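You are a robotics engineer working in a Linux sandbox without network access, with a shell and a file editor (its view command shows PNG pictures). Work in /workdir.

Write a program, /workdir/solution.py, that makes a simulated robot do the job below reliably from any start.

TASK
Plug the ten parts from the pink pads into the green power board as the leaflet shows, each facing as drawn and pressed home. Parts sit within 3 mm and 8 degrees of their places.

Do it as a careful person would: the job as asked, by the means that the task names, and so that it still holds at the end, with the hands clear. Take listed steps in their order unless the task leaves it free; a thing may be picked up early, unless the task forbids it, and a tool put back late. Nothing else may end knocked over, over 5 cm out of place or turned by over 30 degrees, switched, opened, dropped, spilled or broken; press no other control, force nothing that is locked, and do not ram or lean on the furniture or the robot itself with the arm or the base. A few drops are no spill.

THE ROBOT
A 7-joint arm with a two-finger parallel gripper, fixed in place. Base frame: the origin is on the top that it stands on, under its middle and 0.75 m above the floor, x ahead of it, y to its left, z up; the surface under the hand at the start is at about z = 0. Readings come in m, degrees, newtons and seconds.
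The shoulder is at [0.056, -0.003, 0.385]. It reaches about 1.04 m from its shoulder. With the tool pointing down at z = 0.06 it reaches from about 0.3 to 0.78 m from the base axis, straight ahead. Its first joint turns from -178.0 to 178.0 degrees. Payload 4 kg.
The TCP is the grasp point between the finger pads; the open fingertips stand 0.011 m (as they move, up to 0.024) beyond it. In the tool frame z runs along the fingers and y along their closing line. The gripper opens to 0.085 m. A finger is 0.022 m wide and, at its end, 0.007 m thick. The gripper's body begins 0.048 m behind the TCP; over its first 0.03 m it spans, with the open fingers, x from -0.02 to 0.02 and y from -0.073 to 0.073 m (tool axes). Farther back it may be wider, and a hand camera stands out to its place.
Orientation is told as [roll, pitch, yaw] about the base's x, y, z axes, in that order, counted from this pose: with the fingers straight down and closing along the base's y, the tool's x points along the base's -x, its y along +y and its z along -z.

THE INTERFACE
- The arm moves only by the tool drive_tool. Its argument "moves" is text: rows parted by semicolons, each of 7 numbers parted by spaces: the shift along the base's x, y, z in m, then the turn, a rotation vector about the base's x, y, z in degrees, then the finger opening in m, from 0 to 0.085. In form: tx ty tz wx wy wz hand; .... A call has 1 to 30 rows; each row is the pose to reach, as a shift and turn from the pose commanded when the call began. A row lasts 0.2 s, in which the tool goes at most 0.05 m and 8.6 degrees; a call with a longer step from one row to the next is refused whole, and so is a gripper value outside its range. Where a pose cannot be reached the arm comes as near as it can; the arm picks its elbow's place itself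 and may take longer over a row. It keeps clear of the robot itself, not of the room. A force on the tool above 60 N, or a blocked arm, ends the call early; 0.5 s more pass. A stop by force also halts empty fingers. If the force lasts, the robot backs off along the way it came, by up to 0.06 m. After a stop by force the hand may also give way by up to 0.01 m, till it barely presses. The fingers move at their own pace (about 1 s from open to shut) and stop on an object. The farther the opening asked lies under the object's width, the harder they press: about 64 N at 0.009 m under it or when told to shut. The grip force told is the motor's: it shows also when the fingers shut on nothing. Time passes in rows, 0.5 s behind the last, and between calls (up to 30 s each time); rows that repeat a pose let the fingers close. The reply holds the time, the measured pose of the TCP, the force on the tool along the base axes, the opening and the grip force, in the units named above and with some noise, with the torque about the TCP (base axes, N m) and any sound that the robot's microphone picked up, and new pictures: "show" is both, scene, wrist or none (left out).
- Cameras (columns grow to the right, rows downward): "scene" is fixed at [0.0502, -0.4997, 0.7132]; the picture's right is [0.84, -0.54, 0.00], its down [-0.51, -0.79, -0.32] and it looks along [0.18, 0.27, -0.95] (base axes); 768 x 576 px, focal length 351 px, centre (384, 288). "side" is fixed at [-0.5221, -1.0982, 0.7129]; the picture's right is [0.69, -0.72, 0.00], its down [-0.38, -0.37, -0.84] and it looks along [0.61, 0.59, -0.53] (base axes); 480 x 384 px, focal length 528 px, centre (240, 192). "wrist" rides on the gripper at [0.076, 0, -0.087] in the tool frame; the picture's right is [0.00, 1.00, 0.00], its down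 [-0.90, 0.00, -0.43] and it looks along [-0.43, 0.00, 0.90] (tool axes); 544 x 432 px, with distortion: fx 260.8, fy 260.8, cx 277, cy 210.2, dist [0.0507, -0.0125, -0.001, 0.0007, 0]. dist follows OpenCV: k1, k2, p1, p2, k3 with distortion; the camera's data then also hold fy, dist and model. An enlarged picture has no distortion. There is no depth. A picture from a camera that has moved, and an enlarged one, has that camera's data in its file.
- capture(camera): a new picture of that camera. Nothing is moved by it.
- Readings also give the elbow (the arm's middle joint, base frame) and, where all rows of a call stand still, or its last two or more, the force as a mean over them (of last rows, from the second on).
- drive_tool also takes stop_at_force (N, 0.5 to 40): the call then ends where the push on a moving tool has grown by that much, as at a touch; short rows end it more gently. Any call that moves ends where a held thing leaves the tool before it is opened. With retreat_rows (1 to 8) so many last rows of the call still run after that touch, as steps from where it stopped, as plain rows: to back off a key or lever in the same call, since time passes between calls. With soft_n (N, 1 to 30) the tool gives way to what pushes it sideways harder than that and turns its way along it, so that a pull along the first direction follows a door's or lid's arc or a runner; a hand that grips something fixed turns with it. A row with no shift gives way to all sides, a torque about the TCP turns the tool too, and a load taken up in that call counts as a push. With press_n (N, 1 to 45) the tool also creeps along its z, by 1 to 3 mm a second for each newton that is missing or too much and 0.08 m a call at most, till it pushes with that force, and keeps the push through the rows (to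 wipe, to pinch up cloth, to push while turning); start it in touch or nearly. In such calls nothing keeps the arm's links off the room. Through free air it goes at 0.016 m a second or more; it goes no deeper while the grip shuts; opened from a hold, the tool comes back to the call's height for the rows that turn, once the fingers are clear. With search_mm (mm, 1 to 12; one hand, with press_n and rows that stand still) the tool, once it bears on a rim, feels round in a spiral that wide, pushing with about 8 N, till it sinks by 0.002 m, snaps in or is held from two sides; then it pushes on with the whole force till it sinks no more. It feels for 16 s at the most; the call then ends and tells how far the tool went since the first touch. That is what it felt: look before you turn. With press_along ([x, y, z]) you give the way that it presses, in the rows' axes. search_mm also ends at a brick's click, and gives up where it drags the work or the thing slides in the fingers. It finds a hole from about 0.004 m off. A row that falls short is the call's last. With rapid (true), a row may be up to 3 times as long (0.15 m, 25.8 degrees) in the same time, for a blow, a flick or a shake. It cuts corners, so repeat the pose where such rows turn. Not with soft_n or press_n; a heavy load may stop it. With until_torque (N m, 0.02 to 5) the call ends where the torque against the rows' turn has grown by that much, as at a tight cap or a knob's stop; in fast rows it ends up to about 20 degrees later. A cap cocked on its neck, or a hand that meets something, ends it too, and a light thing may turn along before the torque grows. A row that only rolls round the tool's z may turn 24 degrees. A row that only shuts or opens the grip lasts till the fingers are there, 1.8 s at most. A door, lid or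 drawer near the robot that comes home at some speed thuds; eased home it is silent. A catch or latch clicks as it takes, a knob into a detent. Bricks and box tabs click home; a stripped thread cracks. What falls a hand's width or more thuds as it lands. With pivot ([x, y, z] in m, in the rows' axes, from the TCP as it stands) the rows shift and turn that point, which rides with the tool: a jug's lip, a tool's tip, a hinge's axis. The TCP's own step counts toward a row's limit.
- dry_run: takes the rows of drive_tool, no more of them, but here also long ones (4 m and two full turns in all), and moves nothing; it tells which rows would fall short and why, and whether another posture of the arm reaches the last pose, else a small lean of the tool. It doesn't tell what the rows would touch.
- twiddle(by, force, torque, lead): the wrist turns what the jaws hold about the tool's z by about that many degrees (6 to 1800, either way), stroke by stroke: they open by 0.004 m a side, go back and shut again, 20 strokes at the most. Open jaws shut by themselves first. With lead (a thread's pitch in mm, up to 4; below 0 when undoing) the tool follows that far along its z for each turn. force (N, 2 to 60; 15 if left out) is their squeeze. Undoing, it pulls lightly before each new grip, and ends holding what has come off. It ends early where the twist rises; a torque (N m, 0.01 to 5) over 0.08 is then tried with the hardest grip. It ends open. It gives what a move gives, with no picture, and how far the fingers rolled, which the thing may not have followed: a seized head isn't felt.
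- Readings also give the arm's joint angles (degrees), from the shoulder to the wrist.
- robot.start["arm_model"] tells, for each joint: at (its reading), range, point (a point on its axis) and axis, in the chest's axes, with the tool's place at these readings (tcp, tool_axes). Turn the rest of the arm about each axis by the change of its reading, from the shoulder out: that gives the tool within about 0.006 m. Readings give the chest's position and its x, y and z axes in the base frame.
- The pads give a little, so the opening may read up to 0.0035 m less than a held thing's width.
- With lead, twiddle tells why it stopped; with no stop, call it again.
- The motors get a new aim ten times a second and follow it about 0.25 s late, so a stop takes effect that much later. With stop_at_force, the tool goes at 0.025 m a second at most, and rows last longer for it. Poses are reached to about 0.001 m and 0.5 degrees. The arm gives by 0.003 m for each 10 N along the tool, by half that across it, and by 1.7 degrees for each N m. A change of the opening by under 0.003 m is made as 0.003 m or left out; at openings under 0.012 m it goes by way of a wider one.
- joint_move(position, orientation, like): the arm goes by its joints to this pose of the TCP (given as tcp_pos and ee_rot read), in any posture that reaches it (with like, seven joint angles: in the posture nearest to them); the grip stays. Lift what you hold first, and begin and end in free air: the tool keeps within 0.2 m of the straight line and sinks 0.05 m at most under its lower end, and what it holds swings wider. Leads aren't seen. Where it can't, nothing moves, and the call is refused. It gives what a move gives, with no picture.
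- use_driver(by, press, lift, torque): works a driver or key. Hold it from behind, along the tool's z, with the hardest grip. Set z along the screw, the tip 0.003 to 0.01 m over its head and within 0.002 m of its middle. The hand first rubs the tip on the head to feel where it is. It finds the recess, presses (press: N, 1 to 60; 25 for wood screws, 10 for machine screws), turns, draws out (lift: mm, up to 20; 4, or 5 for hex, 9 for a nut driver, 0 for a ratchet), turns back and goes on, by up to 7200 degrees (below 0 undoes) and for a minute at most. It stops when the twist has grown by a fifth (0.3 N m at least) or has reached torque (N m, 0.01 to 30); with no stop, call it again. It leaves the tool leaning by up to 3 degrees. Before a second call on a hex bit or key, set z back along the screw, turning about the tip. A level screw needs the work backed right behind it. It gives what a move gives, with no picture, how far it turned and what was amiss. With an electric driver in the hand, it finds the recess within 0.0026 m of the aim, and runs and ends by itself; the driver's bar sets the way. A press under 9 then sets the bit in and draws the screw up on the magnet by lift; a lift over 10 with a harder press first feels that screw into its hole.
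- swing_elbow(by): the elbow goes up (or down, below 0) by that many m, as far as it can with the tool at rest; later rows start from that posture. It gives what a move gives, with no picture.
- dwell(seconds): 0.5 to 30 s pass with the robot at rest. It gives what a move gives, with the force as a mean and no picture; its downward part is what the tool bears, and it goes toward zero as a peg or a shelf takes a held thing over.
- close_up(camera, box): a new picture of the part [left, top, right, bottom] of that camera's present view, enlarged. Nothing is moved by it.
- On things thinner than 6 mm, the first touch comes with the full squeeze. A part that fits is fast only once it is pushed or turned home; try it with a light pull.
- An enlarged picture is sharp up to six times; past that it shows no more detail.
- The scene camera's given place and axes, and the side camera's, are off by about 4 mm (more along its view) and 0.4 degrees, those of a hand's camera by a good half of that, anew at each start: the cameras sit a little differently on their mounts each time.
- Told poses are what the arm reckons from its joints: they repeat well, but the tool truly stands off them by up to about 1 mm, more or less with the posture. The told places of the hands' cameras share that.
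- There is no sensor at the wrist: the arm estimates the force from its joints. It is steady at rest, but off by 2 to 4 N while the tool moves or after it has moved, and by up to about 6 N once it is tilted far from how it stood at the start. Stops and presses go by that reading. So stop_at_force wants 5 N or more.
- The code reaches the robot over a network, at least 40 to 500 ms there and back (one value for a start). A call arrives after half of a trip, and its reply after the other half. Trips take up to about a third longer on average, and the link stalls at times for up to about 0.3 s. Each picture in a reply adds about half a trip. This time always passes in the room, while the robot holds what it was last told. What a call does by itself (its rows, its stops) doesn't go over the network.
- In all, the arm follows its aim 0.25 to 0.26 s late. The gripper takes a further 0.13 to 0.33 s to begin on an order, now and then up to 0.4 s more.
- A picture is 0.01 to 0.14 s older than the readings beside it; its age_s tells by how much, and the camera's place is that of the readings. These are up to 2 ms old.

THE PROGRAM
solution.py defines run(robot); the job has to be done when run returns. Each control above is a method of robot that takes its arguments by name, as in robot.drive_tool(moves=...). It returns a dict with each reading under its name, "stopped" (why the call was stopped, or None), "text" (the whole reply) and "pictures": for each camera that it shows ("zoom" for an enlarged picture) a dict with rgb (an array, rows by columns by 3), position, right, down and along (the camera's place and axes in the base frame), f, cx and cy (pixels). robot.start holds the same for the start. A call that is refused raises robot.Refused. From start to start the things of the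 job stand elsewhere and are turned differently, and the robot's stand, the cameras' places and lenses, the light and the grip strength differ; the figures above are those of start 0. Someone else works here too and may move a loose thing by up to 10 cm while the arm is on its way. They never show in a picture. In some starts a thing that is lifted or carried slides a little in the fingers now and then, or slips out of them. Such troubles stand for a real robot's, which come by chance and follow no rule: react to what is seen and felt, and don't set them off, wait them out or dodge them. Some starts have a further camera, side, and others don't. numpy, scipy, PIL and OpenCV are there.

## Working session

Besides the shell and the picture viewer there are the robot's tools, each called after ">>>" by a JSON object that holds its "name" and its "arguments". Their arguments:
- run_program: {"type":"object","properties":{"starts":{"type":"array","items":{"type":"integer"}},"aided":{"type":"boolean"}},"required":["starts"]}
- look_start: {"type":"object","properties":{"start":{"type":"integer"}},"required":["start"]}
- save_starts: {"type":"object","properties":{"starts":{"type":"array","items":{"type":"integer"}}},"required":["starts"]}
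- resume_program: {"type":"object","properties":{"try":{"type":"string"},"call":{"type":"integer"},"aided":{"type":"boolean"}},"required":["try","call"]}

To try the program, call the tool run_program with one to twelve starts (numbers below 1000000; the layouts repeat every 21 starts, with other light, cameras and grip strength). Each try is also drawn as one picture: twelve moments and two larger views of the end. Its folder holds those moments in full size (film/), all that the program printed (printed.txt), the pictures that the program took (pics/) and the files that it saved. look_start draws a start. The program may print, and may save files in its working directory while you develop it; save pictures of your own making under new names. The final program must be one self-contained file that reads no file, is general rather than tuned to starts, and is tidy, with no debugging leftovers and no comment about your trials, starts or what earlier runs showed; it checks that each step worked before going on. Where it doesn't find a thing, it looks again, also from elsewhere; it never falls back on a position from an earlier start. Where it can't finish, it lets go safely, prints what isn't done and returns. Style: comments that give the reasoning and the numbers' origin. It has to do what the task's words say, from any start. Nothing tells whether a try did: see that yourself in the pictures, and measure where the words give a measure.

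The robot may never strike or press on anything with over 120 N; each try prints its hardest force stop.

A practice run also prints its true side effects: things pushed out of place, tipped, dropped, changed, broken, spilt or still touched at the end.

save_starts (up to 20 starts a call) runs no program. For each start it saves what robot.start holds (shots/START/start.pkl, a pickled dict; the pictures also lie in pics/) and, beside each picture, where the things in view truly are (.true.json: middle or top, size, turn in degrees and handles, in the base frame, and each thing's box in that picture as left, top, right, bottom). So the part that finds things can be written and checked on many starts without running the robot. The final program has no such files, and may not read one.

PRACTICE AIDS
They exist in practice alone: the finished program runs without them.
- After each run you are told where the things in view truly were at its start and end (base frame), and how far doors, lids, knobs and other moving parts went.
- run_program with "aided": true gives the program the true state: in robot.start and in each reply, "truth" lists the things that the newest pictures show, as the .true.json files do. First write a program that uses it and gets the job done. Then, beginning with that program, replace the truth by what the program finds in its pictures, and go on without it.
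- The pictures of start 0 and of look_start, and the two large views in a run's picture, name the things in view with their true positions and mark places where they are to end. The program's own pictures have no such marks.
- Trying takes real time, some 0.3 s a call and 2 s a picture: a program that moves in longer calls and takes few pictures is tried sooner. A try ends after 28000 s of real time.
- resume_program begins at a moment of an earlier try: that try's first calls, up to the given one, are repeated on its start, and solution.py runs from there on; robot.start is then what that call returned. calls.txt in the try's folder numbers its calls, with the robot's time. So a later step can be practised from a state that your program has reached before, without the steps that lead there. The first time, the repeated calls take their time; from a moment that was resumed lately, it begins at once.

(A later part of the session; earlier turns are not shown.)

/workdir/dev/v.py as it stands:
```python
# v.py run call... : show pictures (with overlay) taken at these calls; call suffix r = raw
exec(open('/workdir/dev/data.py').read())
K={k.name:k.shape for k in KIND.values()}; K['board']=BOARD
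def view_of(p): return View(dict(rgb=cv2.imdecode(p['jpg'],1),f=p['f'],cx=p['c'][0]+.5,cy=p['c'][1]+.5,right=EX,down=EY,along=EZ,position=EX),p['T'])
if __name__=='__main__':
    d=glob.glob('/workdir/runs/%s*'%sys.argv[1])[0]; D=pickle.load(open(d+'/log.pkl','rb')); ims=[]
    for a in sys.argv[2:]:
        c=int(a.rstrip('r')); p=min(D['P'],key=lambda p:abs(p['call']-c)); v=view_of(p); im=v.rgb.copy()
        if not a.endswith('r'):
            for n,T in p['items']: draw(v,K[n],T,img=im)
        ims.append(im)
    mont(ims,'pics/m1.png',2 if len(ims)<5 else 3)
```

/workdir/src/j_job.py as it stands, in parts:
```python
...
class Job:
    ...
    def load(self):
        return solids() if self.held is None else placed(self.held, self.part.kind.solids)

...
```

```bash
cd /workdir && mkdir -p keep && cp -r src keep/src_030 && grep -v "glide\|grip .* -> \|done$" runs/030_start2/log.txt | cut -c1-190 | sed -n 1,130p
```

```text
[22] board [41.8,-427.4,22.0] -92.5
[33] spot missing []
[39] inspect controller (MCU) True 1.00/0.87 [96.7,-186.6,16.8]
[40]   pad 0.66 [-0.0,-0.4,-0.3]
[40] PLAN controller (MCU) at [96.7,-186.6,16.8] tilt0 dir w45.7 bite4.1 ax0 lean 45/45 camup tip [-0.8,0.9,1.4]
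[63]   held [-0.1,-0.1,-0.5] [-0.6,-1.5,-0.6] 0.75 grip 45.5 42N
[65]   board [0.0,0.0,0.0] 0.60
[66]   held [-0.0,-0.0,-0.4] [-0.8,-0.8,-0.9] 0.70 grip 45.5 42N
[68]   board [0.1,-0.0,0.2] 0.61
[69]   held [-0.1,0.0,-0.5] [-1.1,-1.8,-1.0] 0.74 grip 45.5 42N
[82]   PUSH controller (MCU) (-0.6,-0.2)5.9@3 4.4@6 4.1@11 2.9@14 2.2@18 1.8@23 (-0.1,-0.3)-1.3@21 SNAP
[86]   board [-0.1,0.2,-0.4] 0.58
[87]   shows_home controller (MCU) True 0.74 [0.2,0.0,-0.2,-0.1,1.0,0.4]
[92] inspect display (DISPLAY) True 0.89/0.80 [90.3,-260.7,16.9]
[93]   pad 0.76 [-0.4,0.2,-0.6]
[93] PLAN display (DISPLAY) at [90.3,-260.7,16.9] tilt1 dir w34.0 bite6.2 ax0 lean 11/10 camup tip [0.0,0.8,-1.2]
[111]   held [-0.1,-0.1,0.2] [0.1,-0.6,-0.1] 0.68 grip 33.9 37N
[114]   board [0.2,0.1,0.5] 0.68
[115]   held [-0.2,0.0,0.1] [-0.3,-1.0,-0.7] 0.69 grip 33.9 38N
[117]   board [0.1,-0.2,-0.3] 0.64
[118]   held [-0.2,0.1,0.1] [-0.5,-1.0,-0.7] 0.67 grip 33.9 37N
[128]   PUSH display (DISPLAY) (0.7,0.0)6.2@4 5.7@9 5.6@15 5.6@21 no 0
[129]   held [-0.3,-0.0,0.0] [-0.3,-1.5,-0.5] 0.66 grip 33.9 38N
[131]   board [0.1,-0.1,0.3] 0.66
[132]   held [-0.4,-0.0,-0.0] [-0.2,-1.7,-0.5] 0.66 grip 33.9 37N
[143]   PUSH display (DISPLAY) (0.5,-0.3)6.1@4 5.7@9 5.1@13 4.9@19 4.6@24 no 0
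[144]   held [-0.4,0.1,-0.0] [-0.6,-2.1,-0.8] 0.68 grip 33.9 38N
[146]   board [-0.1,0.2,0.1] 0.67
[147]   held [-0.4,0.1,-0.0] [-0.7,-2.0,-0.8] 0.67 grip 33.9 37N
[158]   PUSH display (DISPLAY) (0.4,0.5)5.9@3 4.9@7 4.5@12 4.5@18 4.2@23 no 0
[159]   held [-0.6,-0.1,-0.2] [-0.4,-2.4,-0.4] 0.68 grip 33.9 37N
[161]   board [0.1,0.4,-0.3] 0.65
[162]   held [-0.6,-0.1,-0.2] [-0.3,-2.5,-0.5] 0.67 grip 33.9 37N
[176]   PUSH display (DISPLAY) (-0.1,-0.2)6.0@4 5.4@8 4.9@13 4.5@18 3.6@21 3.2@26 2.6@31 (0.4,0.1)-0.7@29 SNAP
[180]   board [-0.1,-0.3,0.2] 0.69
[181]   shows_home display (DISPLAY) True 0.75 [0.2,0.1,-0.2,1.0,-0.3,-0.3]
[186] inspect driver (DRIVE A) True 0.84/0.82 [34.2,-259.1,17.4]
[187]   pad 0.68 [-0.8,-0.2,-0.0]
[187] PLAN driver (DRIVE A) at [34.2,-259.1,17.4] tilt0 dir w11.4 bite9.4 ax1 lean 5/5 camdn tip [1.7,0.0,5.6]
[204]   held [-0.0,-0.2,0.2] [0.3,-0.0,0.2] 0.66 grip 11.2 42N
[206]   board [0.3,-0.1,0.0] 0.68
[207]   held [0.0,-0.3,0.2] [0.4,0.3,0.2] 0.66 grip 11.2 42N
[209]   board [0.1,-0.2,-0.1] 0.64
[210]   held [-0.0,-0.2,0.2] [0.2,-0.0,0.3] 0.66 grip 11.2 42N
[223]   PUSH driver (DRIVE A) (-0.3,-0.1)5.8@3 5.3@8 4.8@12 4.6@18 3.3@21 2.8@25 (0.3,-0.0)-0.5@23 SNAP
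[227]   board [-0.1,0.3,-0.2] 0.69
[228]   shows_home driver (DRIVE A) True 0.79 [0.3,0.0,0.0,-0.1,0.5,0.1]
[233] inspect driver (DRIVE B) True 0.83/0.83 [43.3,-175.5,16.7]
[234]   pad 0.66 [0.1,-0.8,-0.4]
[234] PLAN driver (DRIVE B) at [43.3,-175.5,16.7] tilt0 dir w11.0 bite6.5 ax0 lean 15/15 camup tip [2.0,-0.0,9.7]
[252]   held [-0.5,-0.2,-0.1] [0.1,-0.5,0.1] 0.65 grip 10.9 36N
[253] REFUSED joint_move it found no way there; nothing moved
[257]   board [-0.1,0.2,0.1] 0.69
[258]   held [-0.5,-0.3,-0.1] [0.3,-0.5,0.6] 0.65 grip 10.9 36N
[260]   board [0.1,0.1,0.0] 0.70
[261]   held [-0.4,-0.4,-0.1] [0.3,-0.4,1.3] 0.60 grip 10.9 36N
[273]   PUSH driver (DRIVE B) (0.2,-0.1)5.4@2 5.1@7 5.0@13 4.3@17 2.3@18 (0.5,-0.2)-0.5@17 SNAP
[277]   board [-0.0,-0.4,0.2] 0.68
[278]   shows_home driver (DRIVE B) True 0.78 [0.3,0.0,0.0,0.1,0.1,0.8]
[283] inspect radio (RADIO) True 0.75/0.79 [-11.7,-215.4,16.8]
[284]   pad 0.74 [-0.3,-0.1,0.1]
[284] PLAN radio (RADIO) at [-11.7,-215.4,16.8] tilt5 dir w20.0 bite11.0 ax0 lean 15/10 camup tip [0.0,2.7,7.0]
[300]   held [0.1,-0.6,-0.3] [-0.5,-0.6,-0.2] 0.59 grip 19.9 38N
[305]   board [-0.2,0.2,-0.8] 0.57
[306]   held [-18.3,-0.4,-3.1] [0.3,-29.8,0.1] 0.43 grip 19.9 38N
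[308]   board [0.0,0.2,0.8] 0.48
[309]   held [-18.3,-0.1,-3.1] [1.4,-29.7,0.4] 0.64 grip 19.9 38N
[320]   PUSH radio (RADIO) (-0.1,-0.0)5.2@1 2.7@1 0.3@1 -2.2@1 -5.0@-0 no -0
[321]   held [-16.5,0.2,-5.7] [2.2,-30.0,0.6] 0.63 grip 19.9 39N
[323]   board [0.0,-0.1,-0.2] 0.49
[324]   held [-16.5,0.5,-5.0] [2.4,-29.2,0.7] 0.56 grip 19.9 38N
[335]   PUSH radio (RADIO) (-0.0,0.0)5.0@1 2.6@1 0.3@1 -2.1@1 -4.4@2 no 2
[336]   held [-16.7,0.5,-5.2] [1.9,-29.3,1.2] 0.59 grip 19.9 39N
[338]   board [0.0,0.1,0.1] 0.48
[339]   held [-16.7,0.2,-5.2] [0.8,-30.0,0.5] 0.63 grip 19.9 38N
[350]   PUSH radio (RADIO) (-0.2,-0.3)5.3@2 2.0@-0 -0.3@-0 -2.7@-0 -4.6@1 no 1
[351]   held [-16.9,0.3,-5.3] [1.4,-29.4,0.6] 0.60 grip 19.9 38N
[353]   board [-0.0,-0.2,0.1] 0.48
[354]   held [-19.0,0.5,-2.7] [2.4,-30.2,0.9] 0.67 grip 19.9 39N
[365]   PUSH radio (RADIO) (-0.1,0.0)4.8@0 2.5@1 -0.2@-0 -2.3@1 -5.0@-0 no -0
[366]   held [-19.1,0.6,-5.7] [2.3,-33.5,1.1] 0.63 grip 19.9 38N
[368]   board [0.0,0.1,-0.1] 0.48
[369]   held [-18.8,0.4,-5.5] [1.6,-33.0,0.7] 0.60 grip 19.9 39N
[380]   PUSH radio (RADIO) (0.7,-0.2)5.4@2 2.3@0 0.4@1 -2.5@0 -4.3@2 no 2
[381]   held [-20.2,0.4,0.3] [1.5,-28.3,0.8] 0.51 grip 19.9 39N
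[383]   board [0.2,-0.1,-0.3] 0.51
[384]   held [-19.5,0.0,-1.0] [-0.1,-29.0,-0.0] 0.55 grip 19.9 38N
[395]   PUSH radio (RADIO) (-1.2,0.3)4.8@1 1.9@-1 -0.1@0 -2.1@1 -4.7@1 no 1
[396]   held [-23.9,0.2,0.4] [0.5,-33.2,0.2] 0.64 grip 19.9 38N
[398]   board [-0.1,0.0,0.3] 0.44
[399]   held [-23.2,-0.2,2.3] [-0.7,-30.3,-0.3] 0.76 grip 19.9 39N
[410]   PUSH radio (RADIO) (-0.7,-1.0)4.7@0 2.4@0 0.4@1 -2.5@0 -4.6@1 no 1
[411]   held [-24.9,-0.2,4.0] [-0.9,-30.5,-0.5] 0.78 grip 19.9 39N
[413]   board [-0.1,-0.1,-0.1] 0.47
[414]   held [-25.4,-0.4,5.3] [-1.5,-29.7,-0.6] 0.72 grip 19.9 38N
[425]   PUSH radio (RADIO) (-0.1,1.4)4.6@-0 2.8@1 0.2@1 -2.4@0 -4.4@1 no 1
[426]   held [-25.4,-0.3,5.2] [-1.1,-29.8,-0.5] 0.53 grip 19.9 38N
[427] !! insert Mishap the pins of the radio (RADIO) do not find the socket
[432]   held [-25.4,-0.3,5.2] [-1.2,-29.9,-0.5] 0.54 grip 19.9 39N
[439] recovered
[454] board [42.1,-427.5,22.0] -92.5
[465] spot missing []
[471] inspect radio (RADIO) True 0.75/0.77 [73.3,-218.0,8.8]
[472]   pad 0.79 [0.8,-0.1,0.1]
[472] PLAN radio (RADIO) at [73.3,-218.0,8.8] tilt91 dir w20.0 bite2.8 ax0 lean 51/40 camdn tip [0.0,6.1,18.1]
[473] !! pick Mishap the place is out of reach
[475] recovered
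[489] board [42.2,-427.3,22.0] -92.5
[499] spot missing ['radio (RADIO)']
[505] inspect radio (RADIO) True 0.54/0.77 [73.3,-218.0,8.4]
[506]   pad 0.80 [0.5,-0.2,0.5]
[506] PLAN radio (RADIO) at [73.3,-218.0,8.4] tilt92 dir w20.0 bite2.8 ax0 lean 52/40 camdn tip [0.0,6.1,5.6]
[521]   held [-0.3,-0.3,0.4] [0.3,1.5,-0.1] 0.67 grip 19.9 39N
[528]   board [0.0,-0.1,-0.3] 0.57
[529]   held [-0.2,-0.3,0.4] [0.3,1.0,-0.1] 0.71 grip 19.9 39N
[531]   board [-0.1,0.2,-0.1] 0.54
[532]   held [-0.2,-0.3,0.4] [0.3,0.7,0.0] 0.65 grip 19.9 40N
[544]   PUSH radio (RADIO) (0.7,0.7)5.6@2 4.6@6 4.1@10 2.6@13 2.2@17 (0.5,0.2)-0.3@17 SNAP
[548]   board [0.1,0.1,0.1] 0.59
[549]   shows_home radio (RADIO) True 0.75 [0.2,-0.3,0.1,1.3,0.1,-0.0]
[556] inspect relay (RELAY 1) True 0.51/0.80 [37.6,-572.9,14.3]
[557]   pad 0.80 [0.6,0.2,-0.1]
[557] PLAN relay (RELAY 1) at [37.6,-572.9,14.3] tilt102 TWO w21.7 bite7.7 ax0 lean 14/20 camup tip [0.0,-1.3,12.5]
[575]   held [-1.5,-0.2,-0.6] [0.1,-0.4,0.2] 0.66 grip 22.0 48N
[587] inspect relay (RELAY 1) True 0.63/0.81 [76.5,-218.4,13.6]
[588]   pad 0.76 [0.0,-0.1,0.4]
[588] PLAN relay (RELAY 1) at [76.5,-218.4,13.6] tilt91 dir w21.7 bite6.8 ax0 lean 51/40 camdn tip [0.0,2.1,14.5]
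[604]   held [-0.4,-0.2,0.6] [-0.0,0.3,0.5] 0.75 grip 22.0 39N
[611]   board [0.1,-0.3,-0.4] 0.65
[612]   held [-0.5,-0.1,0.5] [-0.0,-1.1,-0.2] 0.72 grip 22.0 39N
```

View /workdir/runs/030_start2/film.png

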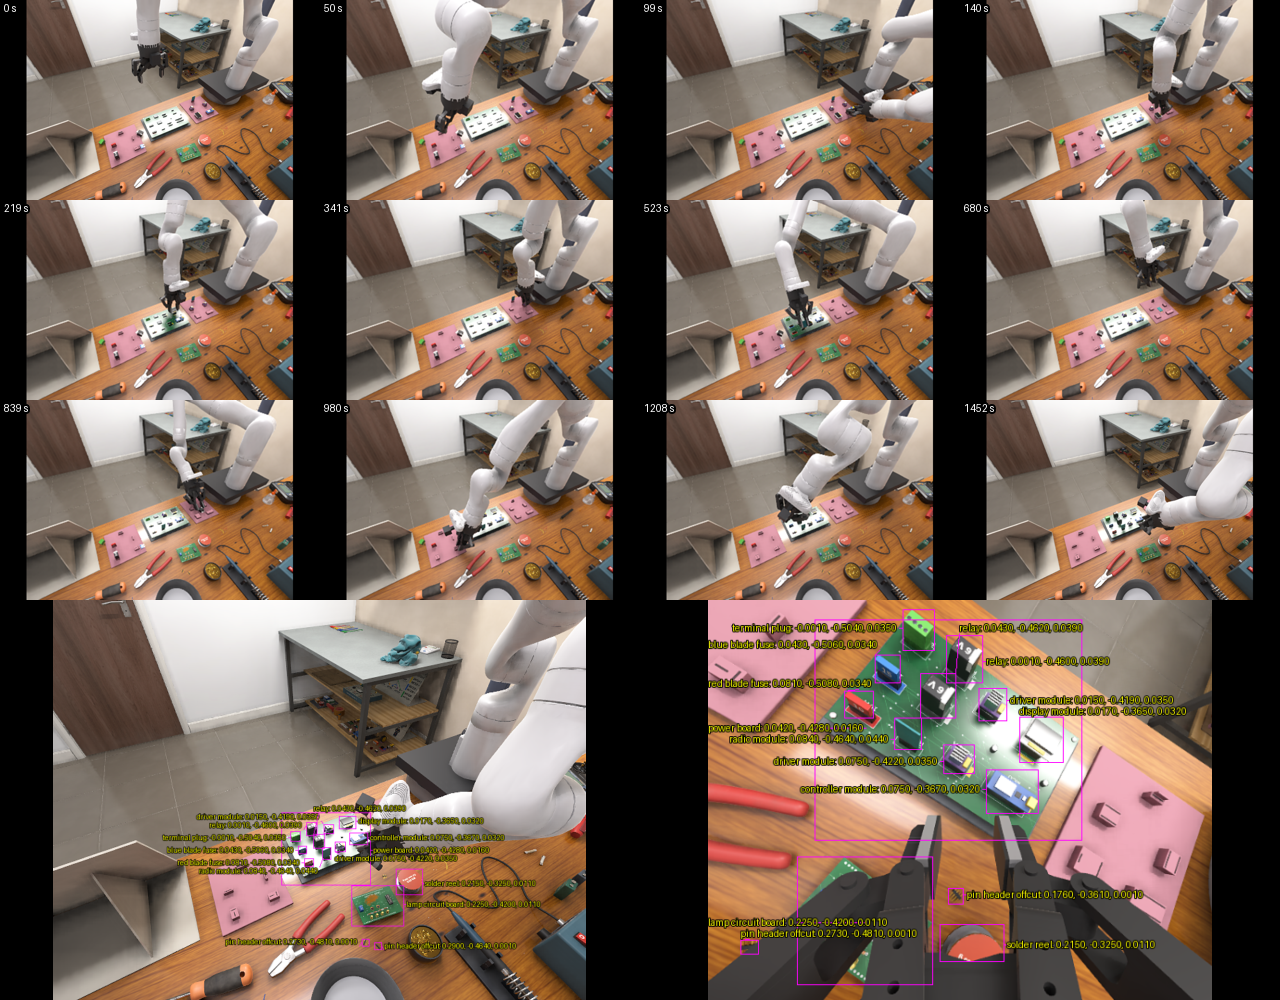

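```bash
cd /workdir && grep -v "glide\|grip .* -> \|done$\|  board \|  pad " runs/030_start2/log.txt | cut -c1-170 | awk -F'[][]' '$2>612'; grep "grip .* -> " runs/030_start2/log.txt | awk -F'[][]' '$2>680 && $2<800'; python3 dev/v.py 030 300 300r 306 306r 399 521
```

```text
[615]   held [-0.4,-0.1,0.6] [-0.0,-1.3,-0.4] 0.50 grip 22.0 40N
[629]   PUSH relay (RELAY 1) (-0.0,-0.1)7.7@2 6.3@5 6.2@10 5.6@15 4.6@18 4.2@23 3.6@28 (0.1,-0.2)-0.6@23 SNAP
[634]   shows_home relay (RELAY 1) True 0.79 [-0.1,-0.0,0.1,0.5,0.1,0.0]
[641] inspect relay (RELAY 2) True 0.44/0.77 [106.4,-689.2,16.9]
[642] PLAN relay (RELAY 2) at [106.4,-689.2,16.9] tilt0 dir w21.7 bite10.6 ax0 lean 5/5 camdn tip [0.0,-0.6,4.7]
[659]   held [-0.7,-0.3,1.3] [-0.3,1.8,0.2] 0.76 grip 22.0 48N
[663]   held [-0.8,-0.3,1.3] [-0.1,1.3,0.3] 0.75 grip 22.0 48N
[666]   held [-0.8,-0.4,1.3] [-0.0,1.3,0.3] 0.75 grip 22.0 48N
[681]   PUSH relay (RELAY 2) (0.2,-0.4)7.0@1 6.0@4 4.8@7 4.8@13 4.4@18 4.0@23 2.9@26 2.5@31 (0.0,-1.0)-1.7@27 SNAP
[686]   shows_home relay (RELAY 2) True 0.87 [0.1,-0.0,0.1,-0.4,-0.3,-0.2]
[691] inspect blue fuse (15 A) True 0.83/0.87 [108.7,-576.7,8.0]
[692] PLAN blue fuse (15 A) at [108.7,-576.7,8.0] tilt87 TWO w19.1 bite2.8 ax0 lean 23/24 camup tip [0.0,2.1,19.7]
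[713]   held [-0.1,-0.2,3.2] [-0.0,2.9,-0.0] 0.84 grip 19.2 40N
[724] inspect blue fuse (15 A) True 0.64/0.88 [70.5,-217.3,8.0]
[725] PLAN blue fuse (15 A) at [70.5,-217.3,8.0] tilt87 dir w19.1 bite3.8 ax0 lean 52/35 camdn tip [0.0,5.6,5.3]
[741] !! pick Mishap the fingers did not close on the blue fuse (15 A) as they should
[743] recovered
[759] board [42.3,-427.6,22.0] -92.4
[770] spot missing []
[776] inspect blue fuse (15 A) True 0.71/0.90 [75.9,-218.7,8.1]
[777] PLAN blue fuse (15 A) at [75.9,-218.7,8.1] tilt87 dir w19.1 bite3.8 ax0 lean 52/35 camdn tip [0.0,5.6,5.3]
[790]   held [-0.4,-0.3,0.6] [0.2,-0.1,-0.1] 0.80 grip 19.2 40N
[796]   held [-0.4,-0.3,0.6] [0.6,0.8,0.0] 0.75 grip 19.2 40N
[799]   held [-0.4,-0.3,0.6] [0.9,1.0,0.2] 0.80 grip 19.2 40N
[812]   PUSH blue fuse (15 A) (-0.3,-0.2)6.3@3 5.6@7 4.7@11 4.5@16 4.6@22 2.6@23 (0.3,0.1)-0.5@21 SNAP
[817]   shows_home blue fuse (15 A) True 0.82 [0.3,0.1,0.1,0.8,0.2,0.3]
[822] inspect red fuse (10 A) True 0.83/0.74 [52.0,-688.5,16.4]
[823] PLAN red fuse (10 A) at [52.0,-688.5,16.4] tilt0 dir w5.2 bite8.6 ax1 lean 0/0 camdn tip [0.0,0.0,3.9]
[824] !! travel Mishap no clear way for the arm
[824] !! pick Mishap no clear way for the arm
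[826] recovered
[834] recovered
[848] board [42.4,-427.6,22.0] -92.4
[857] spot missing []
[862] inspect red fuse (10 A) True 0.83/0.72 [52.0,-688.5,16.8]
[863] PLAN red fuse (10 A) at [52.0,-688.5,16.8] tilt0 dir w19.1 bite8.6 ax0 lean 0/0 camdn tip [0.0,-0.0,3.9]
[882]   held [0.3,-0.0,-0.1] [0.7,0.2,0.7] 0.79 grip 18.9 39N
[886]   held [0.3,-0.0,-0.1] [1.1,0.4,0.9] 0.76 grip 18.9 40N
[889]   held [0.2,-0.0,-0.1] [1.3,0.3,1.1] 0.79 grip 18.9 39N
[900]   PUSH red fuse (10 A) (0.8,-0.1)6.3@3 5.7@8 5.4@13 5.4@19 5.4@25 no 0
[901]   held [0.3,-0.0,-0.1] [1.4,0.5,1.3] 0.75 grip 18.9 39N
[904]   held [0.1,-0.0,-0.1] [1.4,-0.4,1.3] 0.77 grip 18.9 39N
[915]   PUSH red fuse (10 A) (0.5,-0.2)6.6@4 5.7@8 5.2@12 5.1@18 5.1@24 no 0
[916]   held [0.2,-0.0,-0.1] [1.5,0.3,1.4] 0.75 grip 18.9 39N
[919]   held [0.1,-0.0,-0.1] [1.5,-0.4,1.4] 0.76 grip 18.9 39N
[930]   PUSH red fuse (10 A) (0.6,0.8)6.4@3 5.5@7 5.0@12 5.0@18 5.0@24 no 0
[931]   held [-0.2,-0.0,-0.3] [1.5,-2.4,1.6] 0.72 grip 18.9 39N
[934]   held [-0.3,-0.0,-0.4] [1.6,-3.4,1.4] 0.77 grip 18.9 39N
[945]   PUSH red fuse (10 A) (0.1,-0.3)6.4@3 5.9@8 5.1@12 5.0@18 4.9@23 no 0
[946]   held [-0.2,-0.0,-0.3] [1.5,-2.6,1.7] 0.69 grip 18.9 40N
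[949]   held [-0.3,-0.0,-0.4] [1.6,-2.7,1.4] 0.74 grip 18.9 39N
[964]   PUSH red fuse (10 A) (-0.9,0.1)7.0@5 6.2@9 5.7@13 5.3@18 5.1@24 3.9@27 3.4@32 3.4@38 (0.9,-0.1)-0.7@33 SNAP
[969]   shows_home red fuse (10 A) True 0.81 [0.1,0.1,-0.0,1.2,0.3,0.8]
[973] inspect terminal plug (POWER) True 0.85/0.85 [0.4,-735.1,8.5]
[974] PLAN terminal plug (POWER) at [0.4,-735.1,8.5] tilt82 dir w21.0 bite6.2 ax0 lean 43/40 camup tip [0.0,4.1,6.7]
[989]   held [0.5,-0.0,0.3] [0.1,0.5,-0.3] 0.80 grip 20.6 38N
[993]   held [0.5,0.2,0.3] [0.5,0.6,0.1] 0.83 grip 20.6 39N
[996]   held [1.3,0.1,1.5] [0.6,6.1,-0.1] 0.75 grip 20.6 39N
[1007]   PUSH terminal plug (POWER) (0.3,0.1)6.5@2 6.5@8 6.5@14 6.4@20 6.4@26 no 0
[1008]   held [1.3,0.1,1.4] [0.6,6.3,-0.0] 0.63 grip 20.6 39N
[1011]   held [1.2,0.1,1.7] [0.5,6.3,0.0] 0.68 grip 20.6 39N
[1024]   PUSH terminal plug (POWER) (0.6,-0.3)6.0@1 5.5@6 5.1@11 4.8@16 4.6@21 2.3@21 (-0.3,-0.2)-1.1@19 SNAP
[1029]   shows_home terminal plug (POWER) True 0.85 [0.0,0.1,0.1,1.7,0.2,-0.1]
[1039] board [42.5,-428.2,22.0] -92.4
[1045]   shows_home controller (MCU) True 0.62 [0.1,-0.1,-0.2,0.2,-0.5,0.6]
[1045]   shows_home display (DISPLAY) True 0.68 [0.1,0.1,0.4,0.5,0.5,-0.5]
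[1045]   shows_home driver (DRIVE A) True 0.57 [0.2,-0.2,0.2,-0.2,-0.5,-0.0]
[1045]   shows_home driver (DRIVE B) True 0.49 [0.0,-0.0,0.1,-0.2,-0.5,0.9]
[1045]   shows_home radio (RADIO) True 0.64 [0.3,-0.6,0.0,0.1,-0.2,0.5]
[1045]   shows_home relay (RELAY 1) True 0.63 [0.2,-0.2,-0.3,-0.2,-0.2,-0.2]
[1045]   shows_home relay (RELAY 2) True 0.67 [0.1,-0.2,-0.1,-0.6,-0.1,0.0]
[1045]   shows_home blue fuse (15 A) True 0.59 [0.2,-0.1,0.2,-0.9,-1.1,0.2]
[1045]   shows_home red fuse (10 A) True 0.57 [0.3,-0.1,0.1,0.6,-1.1,1.0]
[1045]   shows_home terminal plug (POWER) True 0.66 [0.3,-0.2,0.1,0.3,-1.3,1.7]
[1045] recovered
[682]    grip 29.7 -> 29.7 0N F [-0.7,-0.2,0.2]
[693]    grip 27.1 -> 26.9 0N F [1.2,-1.9,-0.3]
[705]    grip 10.1 -> 19.2 42N F [-1.3,0.8,0.8]
[716]    grip 27.1 -> 27.6 0N F [0.2,1.0,0.3]
[726]    grip 27.1 -> 27.6 0N F [2.8,0.6,-0.3]
[738]    grip 10.1 -> 10.5 0N F [0.7,-1.2,2.3]
[739]    grip 27.1 -> 27.6 0N F [0.2,-2.5,3.5]
[778]    grip 27.1 -> 27.6 0N F [-2.4,2.1,-0.6]
[787]    grip 10.1 -> 19.2 40N F [1.8,-2.4,3.8]
```

View /workdir/pics/m1.png

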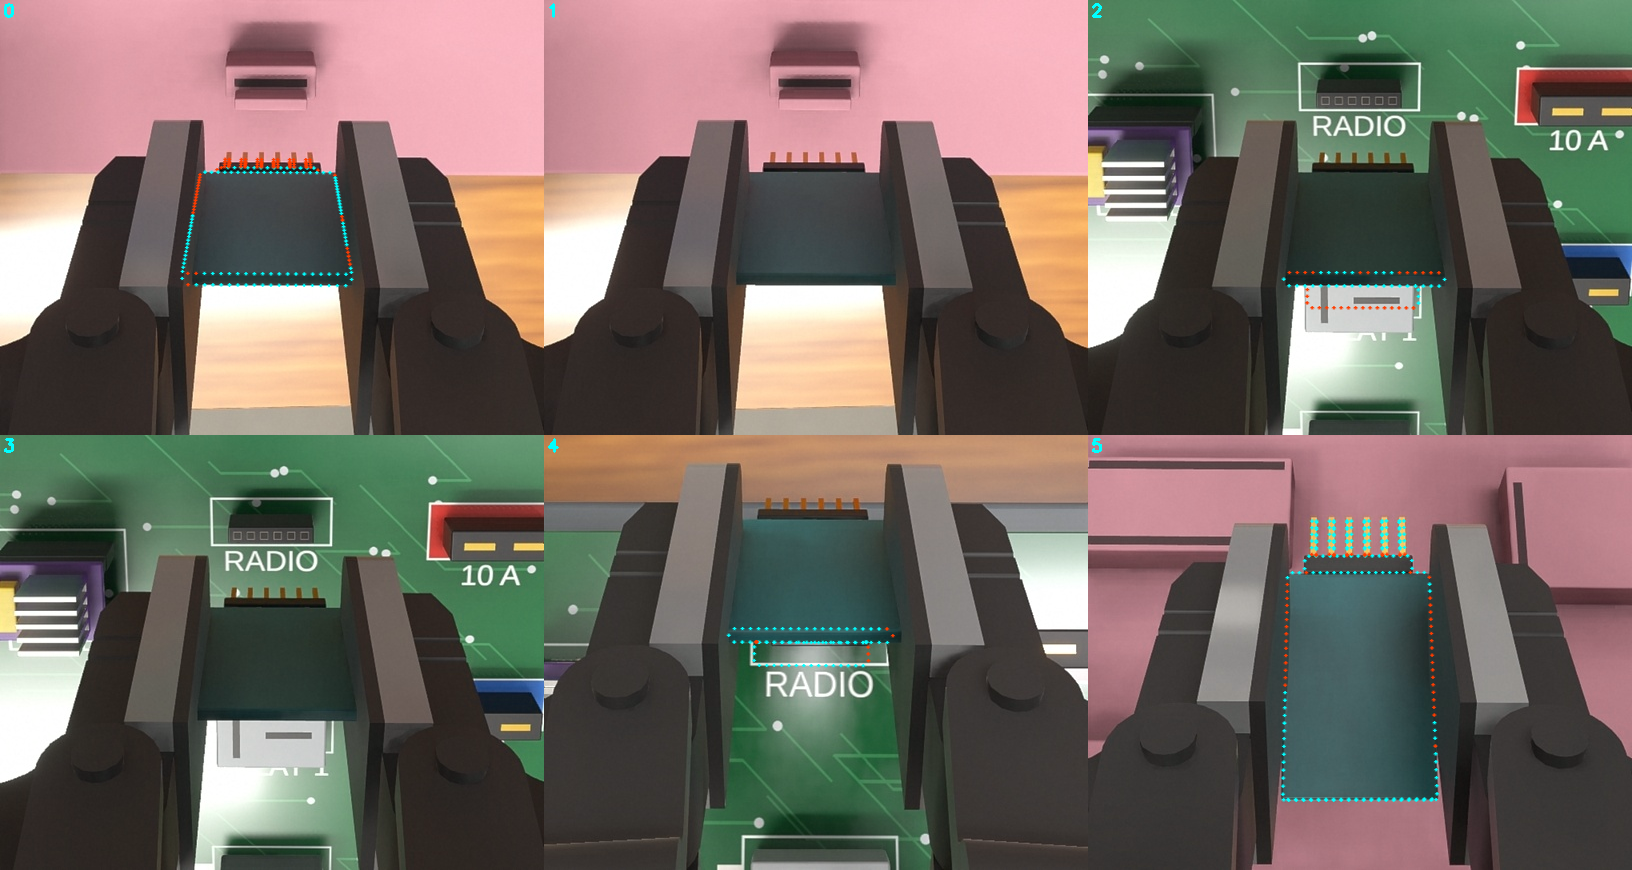

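```bash
cd /workdir && awk -F'[][]' '($2>=724 && $2<=741) || ($2>=694 && $2<=716)' runs/030_start2/log.txt | cut -c1-150; python3 dev/v.py 030 713 732 724 996 993 904 && cp pics/m1.png pics/m2.png; python3 dev/v.py 030 300 300r 306 306r 399 521
```

```text
[697]    glide z50.9 aim51.3 xy [-0.7,0.0] F [-1.0,0.0,3.0] gap26.9 SNAP 
[701]    glide z33.6 aim33.3 xy [-0.3,0.5] F [-2.0,-0.0,2.0] gap26.9 SNAP 
[705]    grip 10.1 -> 19.2 42N F [-1.3,0.8,0.8]
[707] draw_out done
[707] pick done
[713]   held [-0.1,-0.2,3.2] [-0.0,2.9,-0.0] 0.84 grip 19.2 40N
[715]    glide z35.0 aim30.3 xy [0.4,0.2] F [0.0,1.0,1.0] gap19.2 SNAP stopped in r
[716]    grip 27.1 -> 27.6 0N F [0.2,1.0,0.3]
[724] inspect blue fuse (15 A) True 0.64/0.88 [70.5,-217.3,8.0]
[725]   pad 0.76 [0.2,0.5,0.3]
[725] PLAN blue fuse (15 A) at [70.5,-217.3,8.0] tilt87 dir w19.1 bite3.8 ax0 lean 52/35 camdn tip [0.0,5.6,5.3]
[726]    grip 27.1 -> 27.6 0N F [2.8,0.6,-0.3]
[730]    glide z46.4 aim47.0 xy [0.3,-0.3] F [1.0,-1.0,-1.0] gap27.6 SNAP 
[734]    glide z29.0 aim29.4 xy [-0.3,-0.4] F [2.0,0.0,2.0] gap27.6 SNAP 
[738]    grip 10.1 -> 10.5 0N F [0.7,-1.2,2.3]
[739]    grip 27.1 -> 27.6 0N F [0.2,-2.5,3.5]
[741] !! pick Mishap the fingers did not close on the blue fuse (15 A) as they should
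```

View /workdir/pics/m2.png

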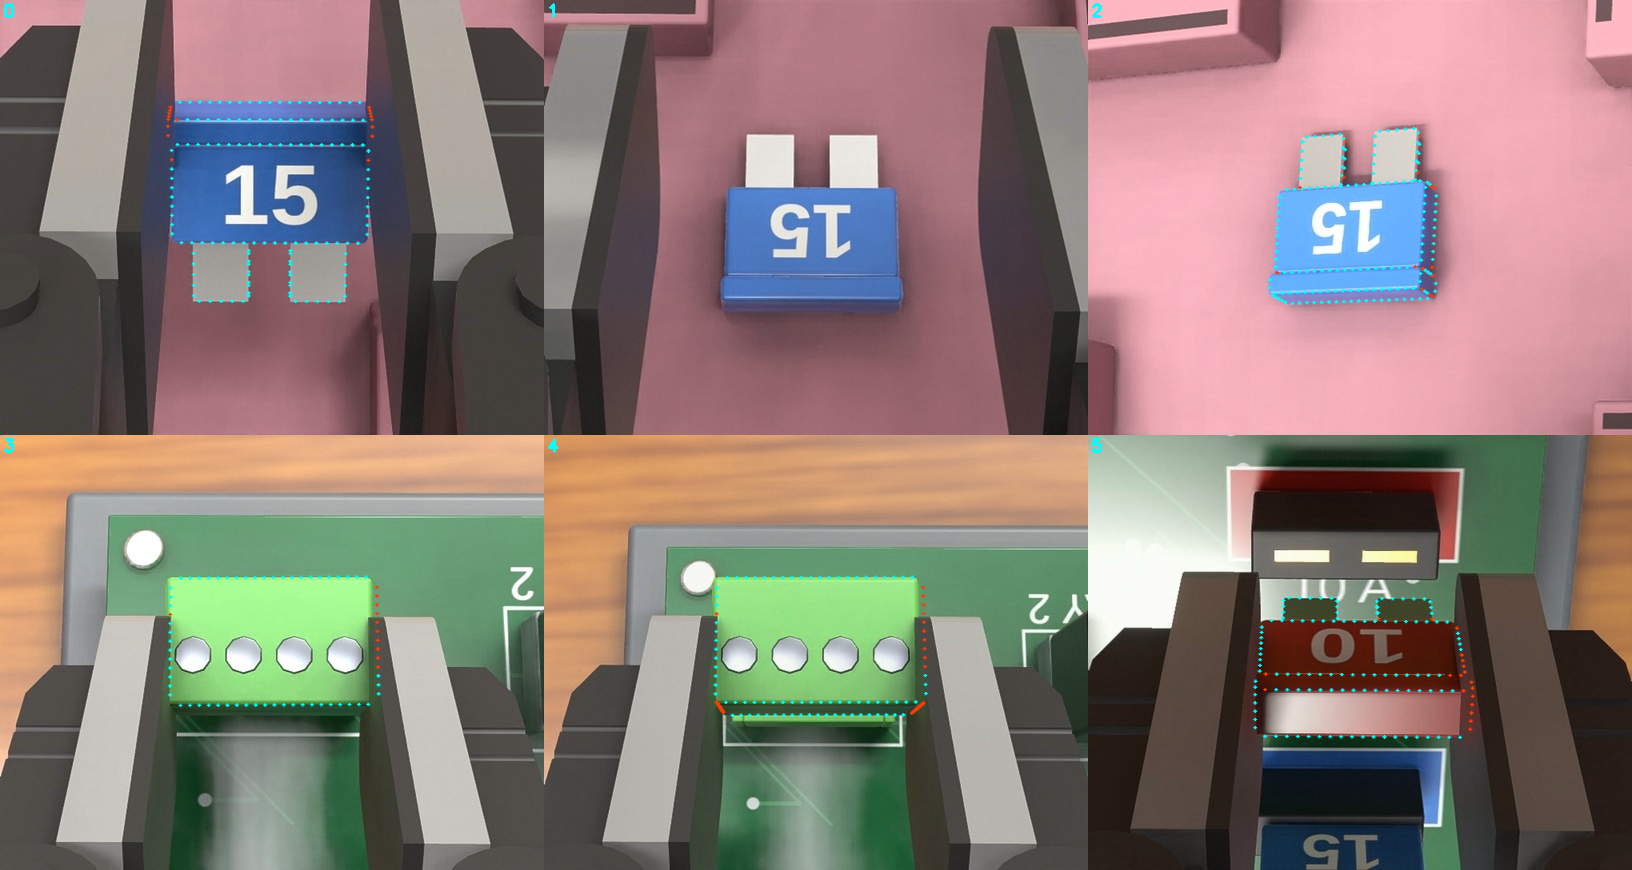

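```bash
cd /workdir
python3 - <<'EOF'
import pickle,glob
for d in sorted(glob.glob('/workdir/runs/0[12][0-9]_*'))+glob.glob('/workdir/runs/030*'):
    try: D=pickle.load(open(d+'/log.pkl','rb')); P=[p for p in D['P'] if p['tag']=='held']
    except Exception as e: continue
    print(d[-10:],len(P),'G' in P[0] if P else '', sorted({p['items'][0][0] for p in P}))
EOF
grep -h "held\|PLAN\|!!" runs/017*/log.txt | cut -c1-110 | head -70
```

```text
017_start0 9 False ['controller', 'display']
020_start0 0  []
021_start0 14 False ['blue fuse', 'driver', 'radio', 'red fuse', 'relay', 'terminal plug']
023_start2 12 True ['controller', 'display', 'driver']
024_start2 0  []
026_start2 0  []
027_start2 0  []
030_start2 67 True ['blue fuse', 'controller', 'display', 'driver', 'radio', 'red fuse', 'relay', 'terminal plug']
[34] PLAN controller (MCU) at [82.3,-174.4,16.8] tilt0 dir w18.0 bite2.5 ax1 lean 15/15 camup tip [-5.8,0.0,3.
[51]   held [-0.3,-0.1,0.4] [0.3,-0.3,-0.6] 0.77 slid 0.50/0.78
[54]   held [-0.1,-0.1,0.3] [0.3,-0.2,-0.6] 0.76 slid 0.42/0.77
[60]   held [-0.2,-0.1,0.3] [0.5,-0.3,-0.6] 0.75 slid 0.57/0.76
[68]   held [-0.0,-0.1,0.1] [0.7,-0.0,-0.5] 0.76 slid 0.37/0.78
[74]   held [-0.0,-0.1,0.1] [0.8,-0.1,-0.5] 0.75 slid 0.47/0.77
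[82]   held [0.1,-0.1,-0.0] [0.9,0.1,-0.5] 0.75 slid 0.44/0.76
[90]   held [0.2,-0.2,-0.1] [1.1,0.3,-0.5] 0.76 slid 0.76/0.77
[98]   held [0.1,-0.1,-0.0] [0.8,-0.4,-0.3] 0.75 slid 0.40/0.76
[132] PLAN display (DISPLAY) at [74.5,-248.2,16.9] tilt1 dir w34.0 bite6.2 ax0 lean 11/10 camup tip [0.0,0.8,-
[149]   held [0.3,-0.0,0.1] [0.2,-1.5,-0.3] 0.67 slid 0.29/0.70
[150] !! travel Slipped the part slipped out of the fingers
[150] !! insert Slipped the part slipped out of the fingers
```

```bash
cd /workdir && wc -l src/* dev/* && cat mk.sh && cat src/a_geom.py src/a_space.py
```

```text
    75 src/a_geom.py
    65 src/a_space.py
   229 src/b_shape.py
   160 src/d_models.py
   287 src/e_arm.py
   203 src/f_sight.py
    53 src/g_plane.py
   283 src/h_bench.py
   130 src/i_plan.py
   344 src/j_job.py
    18 dev/a1.py
     9 dev/a2.py
    11 dev/a3.py
    31 dev/base.py
    60 dev/calb.py
    14 dev/calb2.py
    11 dev/calb3.py
    24 dev/calf.py
    24 dev/calp.py
    28 dev/calq.py
    38 dev/cals.py
    25 dev/col1.py
    33 dev/data.py
    16 dev/ex1.py
    34 dev/ex2.py
    42 dev/ex3.py
    14 dev/ex4.py
    12 dev/ex5.py
    12 dev/ex6.py
    18 dev/ex7.py
    14 dev/ex8.py
    20 dev/ex9.py
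    17 dev/exh.py
    88 dev/hook.py
    75 dev/kin.py
    52 dev/lib.py
    10 dev/mont.py
    19 dev/p1.py
    23 dev/pads.pkl
    34 dev/parts0.py
    14 dev/q1.py
    11 dev/q2.py
     3 dev/q3.py
     8 dev/r1.py
   245 dev/ref.pkl
    12 dev/res.py
    21 dev/s1.py
    20 dev/s2.py
    11 dev/sv.py
    13 dev/t1.py
    29 dev/t10.py
    20 dev/t11.py
    12 dev/t12.py
    21 dev/t13.py
    13 dev/t14.py
    16 dev/t15.py
    19 dev/t2.py
    20 dev/t3.py
    18 dev/t4.py
    22 dev/t5.py
    17 dev/t6.py
    13 dev/t7.py
    24 dev/t8.py
    13 dev/t9.py
    12 dev/v.py
  3282 total
#!/bin/bash
# mk.sh [extra files]: build solution.py
cd /workdir; cat src/[a-y]_*.py "$@" > solution.py; python -m py_compile solution.py
import contextlib
import functools
import itertools

import cv2
import numpy as np
from scipy.ndimage import gaussian_filter
from scipy.optimize import least_squares
from scipy.spatial import ConvexHull
from scipy.spatial.transform import Rotation

# ----------------------------------------------------------------------------
# Poses: 4 x 4 matrices, in mm
# ----------------------------------------------------------------------------

EX, EY, EZ = np.eye(3)


def pose(R=np.eye(3), p=(0, 0, 0)):
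    T = np.eye(4)
    T[:3, :3], T[:3, 3] = R, p
    return T


def shift(p):
    return pose(p=p)


def unit(v):
    return v / np.maximum(np.linalg.norm(v, axis=-1, keepdims=True), 1e-9)


def turn(axis, degrees):
    return Rotation.from_rotvec(unit(np.asarray(axis, float)) * np.radians(degrees)).as_matrix()


def rotvec(R):
    return Rotation.from_matrix(R).as_rotvec()


def angle(R):
    return np.degrees(np.arccos(np.clip((np.trace(R[:3, :3]) - 1) / 2, -1, 1)))


def inv(T):
    return pose(T[:3, :3].T, -T[:3, :3].T @ T[:3, 3])


def carry(T, points):
    return np.asarray(points, float) @ T[:3, :3].T + T[:3, 3]


def nudged(T, step):
    """T shifted by step[:3] and turned about its own origin by step[3:] (radians, outer axes)."""
    return pose(Rotation.from_rotvec(step[3:]).as_matrix() @ T[:3, :3], T[:3, 3] + step[:3])


def difference(T, T0):
    """The step that nudges T0 to T."""
    return np.r_[T[:3, 3] - T0[:3, 3], rotvec(T[:3, :3] @ T0[:3, :3].T)]


def heading(v):
    return np.degrees(np.arctan2(v[1], v[0]))


def slant(v):
    """Degrees between a direction and straight up."""
    return np.degrees(np.arccos(np.clip(unit(v)[2], -1, 1)))


def squared_up(R):
    return Rotation.from_matrix(R).as_matrix()


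# ----------------------------------------------------------------------------
# Solids: turned boxes, as arrays of (three axes, middle, half sizes), for clearances
# ----------------------------------------------------------------------------

def solids(*spans):
    spans = np.sort(np.array(spans, float).reshape(-1, 3, 2), axis=2)
    return np.concatenate([np.tile(np.eye(3), (len(spans), 1, 1)), spans.mean(2)[:, None],
                           np.ptp(spans, axis=2)[:, None] / 2], axis=1)


def placed(T, boxes):
    boxes = boxes.copy()
    boxes[:, :4] = boxes[:, :4] @ T[:3, :3].T
    boxes[:, 3] += T[:3, 3]
    return boxes


def clearance(A, B, shifts=np.zeros((1, 3)), enough=12.0):
    """Least gap between the solids A, moved by each shift, and the solids B; below 0 they overlap.

    The gap is the widest along the 15 axes that can part two boxes, and is told up to `enough`.
    """
    middle = shifts.mean(0)
    apart = A[:, None, 3] + middle - B[None, :, 3]
    outside = np.maximum(np.abs(np.einsum("abk,bik->abi", apart, B[:, :3])) - B[:, 4], 0)
    radius = np.linalg.norm(A[:, 4], axis=1) + np.linalg.norm(shifts - middle, axis=1).max()
    i, j = np.nonzero(np.linalg.norm(outside, axis=2) < radius[:, None] + enough)
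    a, b = A[i], B[j]
    crossed = unit(np.cross(a[:, :3, None], b[:, None, :3]).reshape(-1, 9, 3))
    axes = np.concatenate([a[:, :3], b[:, :3], crossed], axis=1)
    depth = sum((np.abs(axes @ c[:, :3].transpose(0, 2, 1)) * c[:, None, 4]).sum(2) for c in (a, b))
    depth[np.linalg.norm(axes, axis=2) < 0.5] = np.inf
    gaps = np.abs(axes @ (a[:, 3] - b[:, 3])[..., None] + axes @ shifts.T) - depth[..., None]
    return gaps.max(1).min(0, initial=enough)


def fingertip(gap):
    """How far the tips stand beyond the TCP: each finger swings on a link 57.5 mm long."""
    return np.sqrt(57.5 ** 2 - (gap / 2 - 5.5) ** 2) - 33.3


def finger_spans(gap):
    tip, y = fingertip(gap), gap / 2
    return [spans for s in (1, -1) for spans in (
        ((-11, 11), (s * y, s * (y + 7.4)), (tip - 38, tip)),
        ((-8, 8), (s * (y + 7), s * (y + 14)), (tip - 44, tip - 6)),
        ((-15, 15), (s * (y + 1), s * (y + 34)), (tip - 56, tip - 43)))]


def hand(gap):
    """Fingers, links, body, cable box, camera, vision module and wrist, in the tool frame.

    The sizes are read off square-on pictures; all but the fingers have about 4 mm to spare.
    """
    tip, y = fingertip(gap), gap / 2
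    return solids(*finger_spans(gap),
                  ((-23, 23), span(0, 2 * min(y + 49, 78)), (tip - 72, tip - 55)),
                  ((-24, 24), span(0, 132 + 0.3 * gap), (-104, tip - 70)),
                  ((-43, 43), (-46, 46), (-150, -99)),
                  ((-58, -28), (-24, 24), (-135, -81)),
                  ((60, 101), (-19, 19), (-130, -80)),
                  ((0, 88), (-54, 54), (-185, -128)),
                  ((-49, 49), (-49, 49), (-358, -150)))
```

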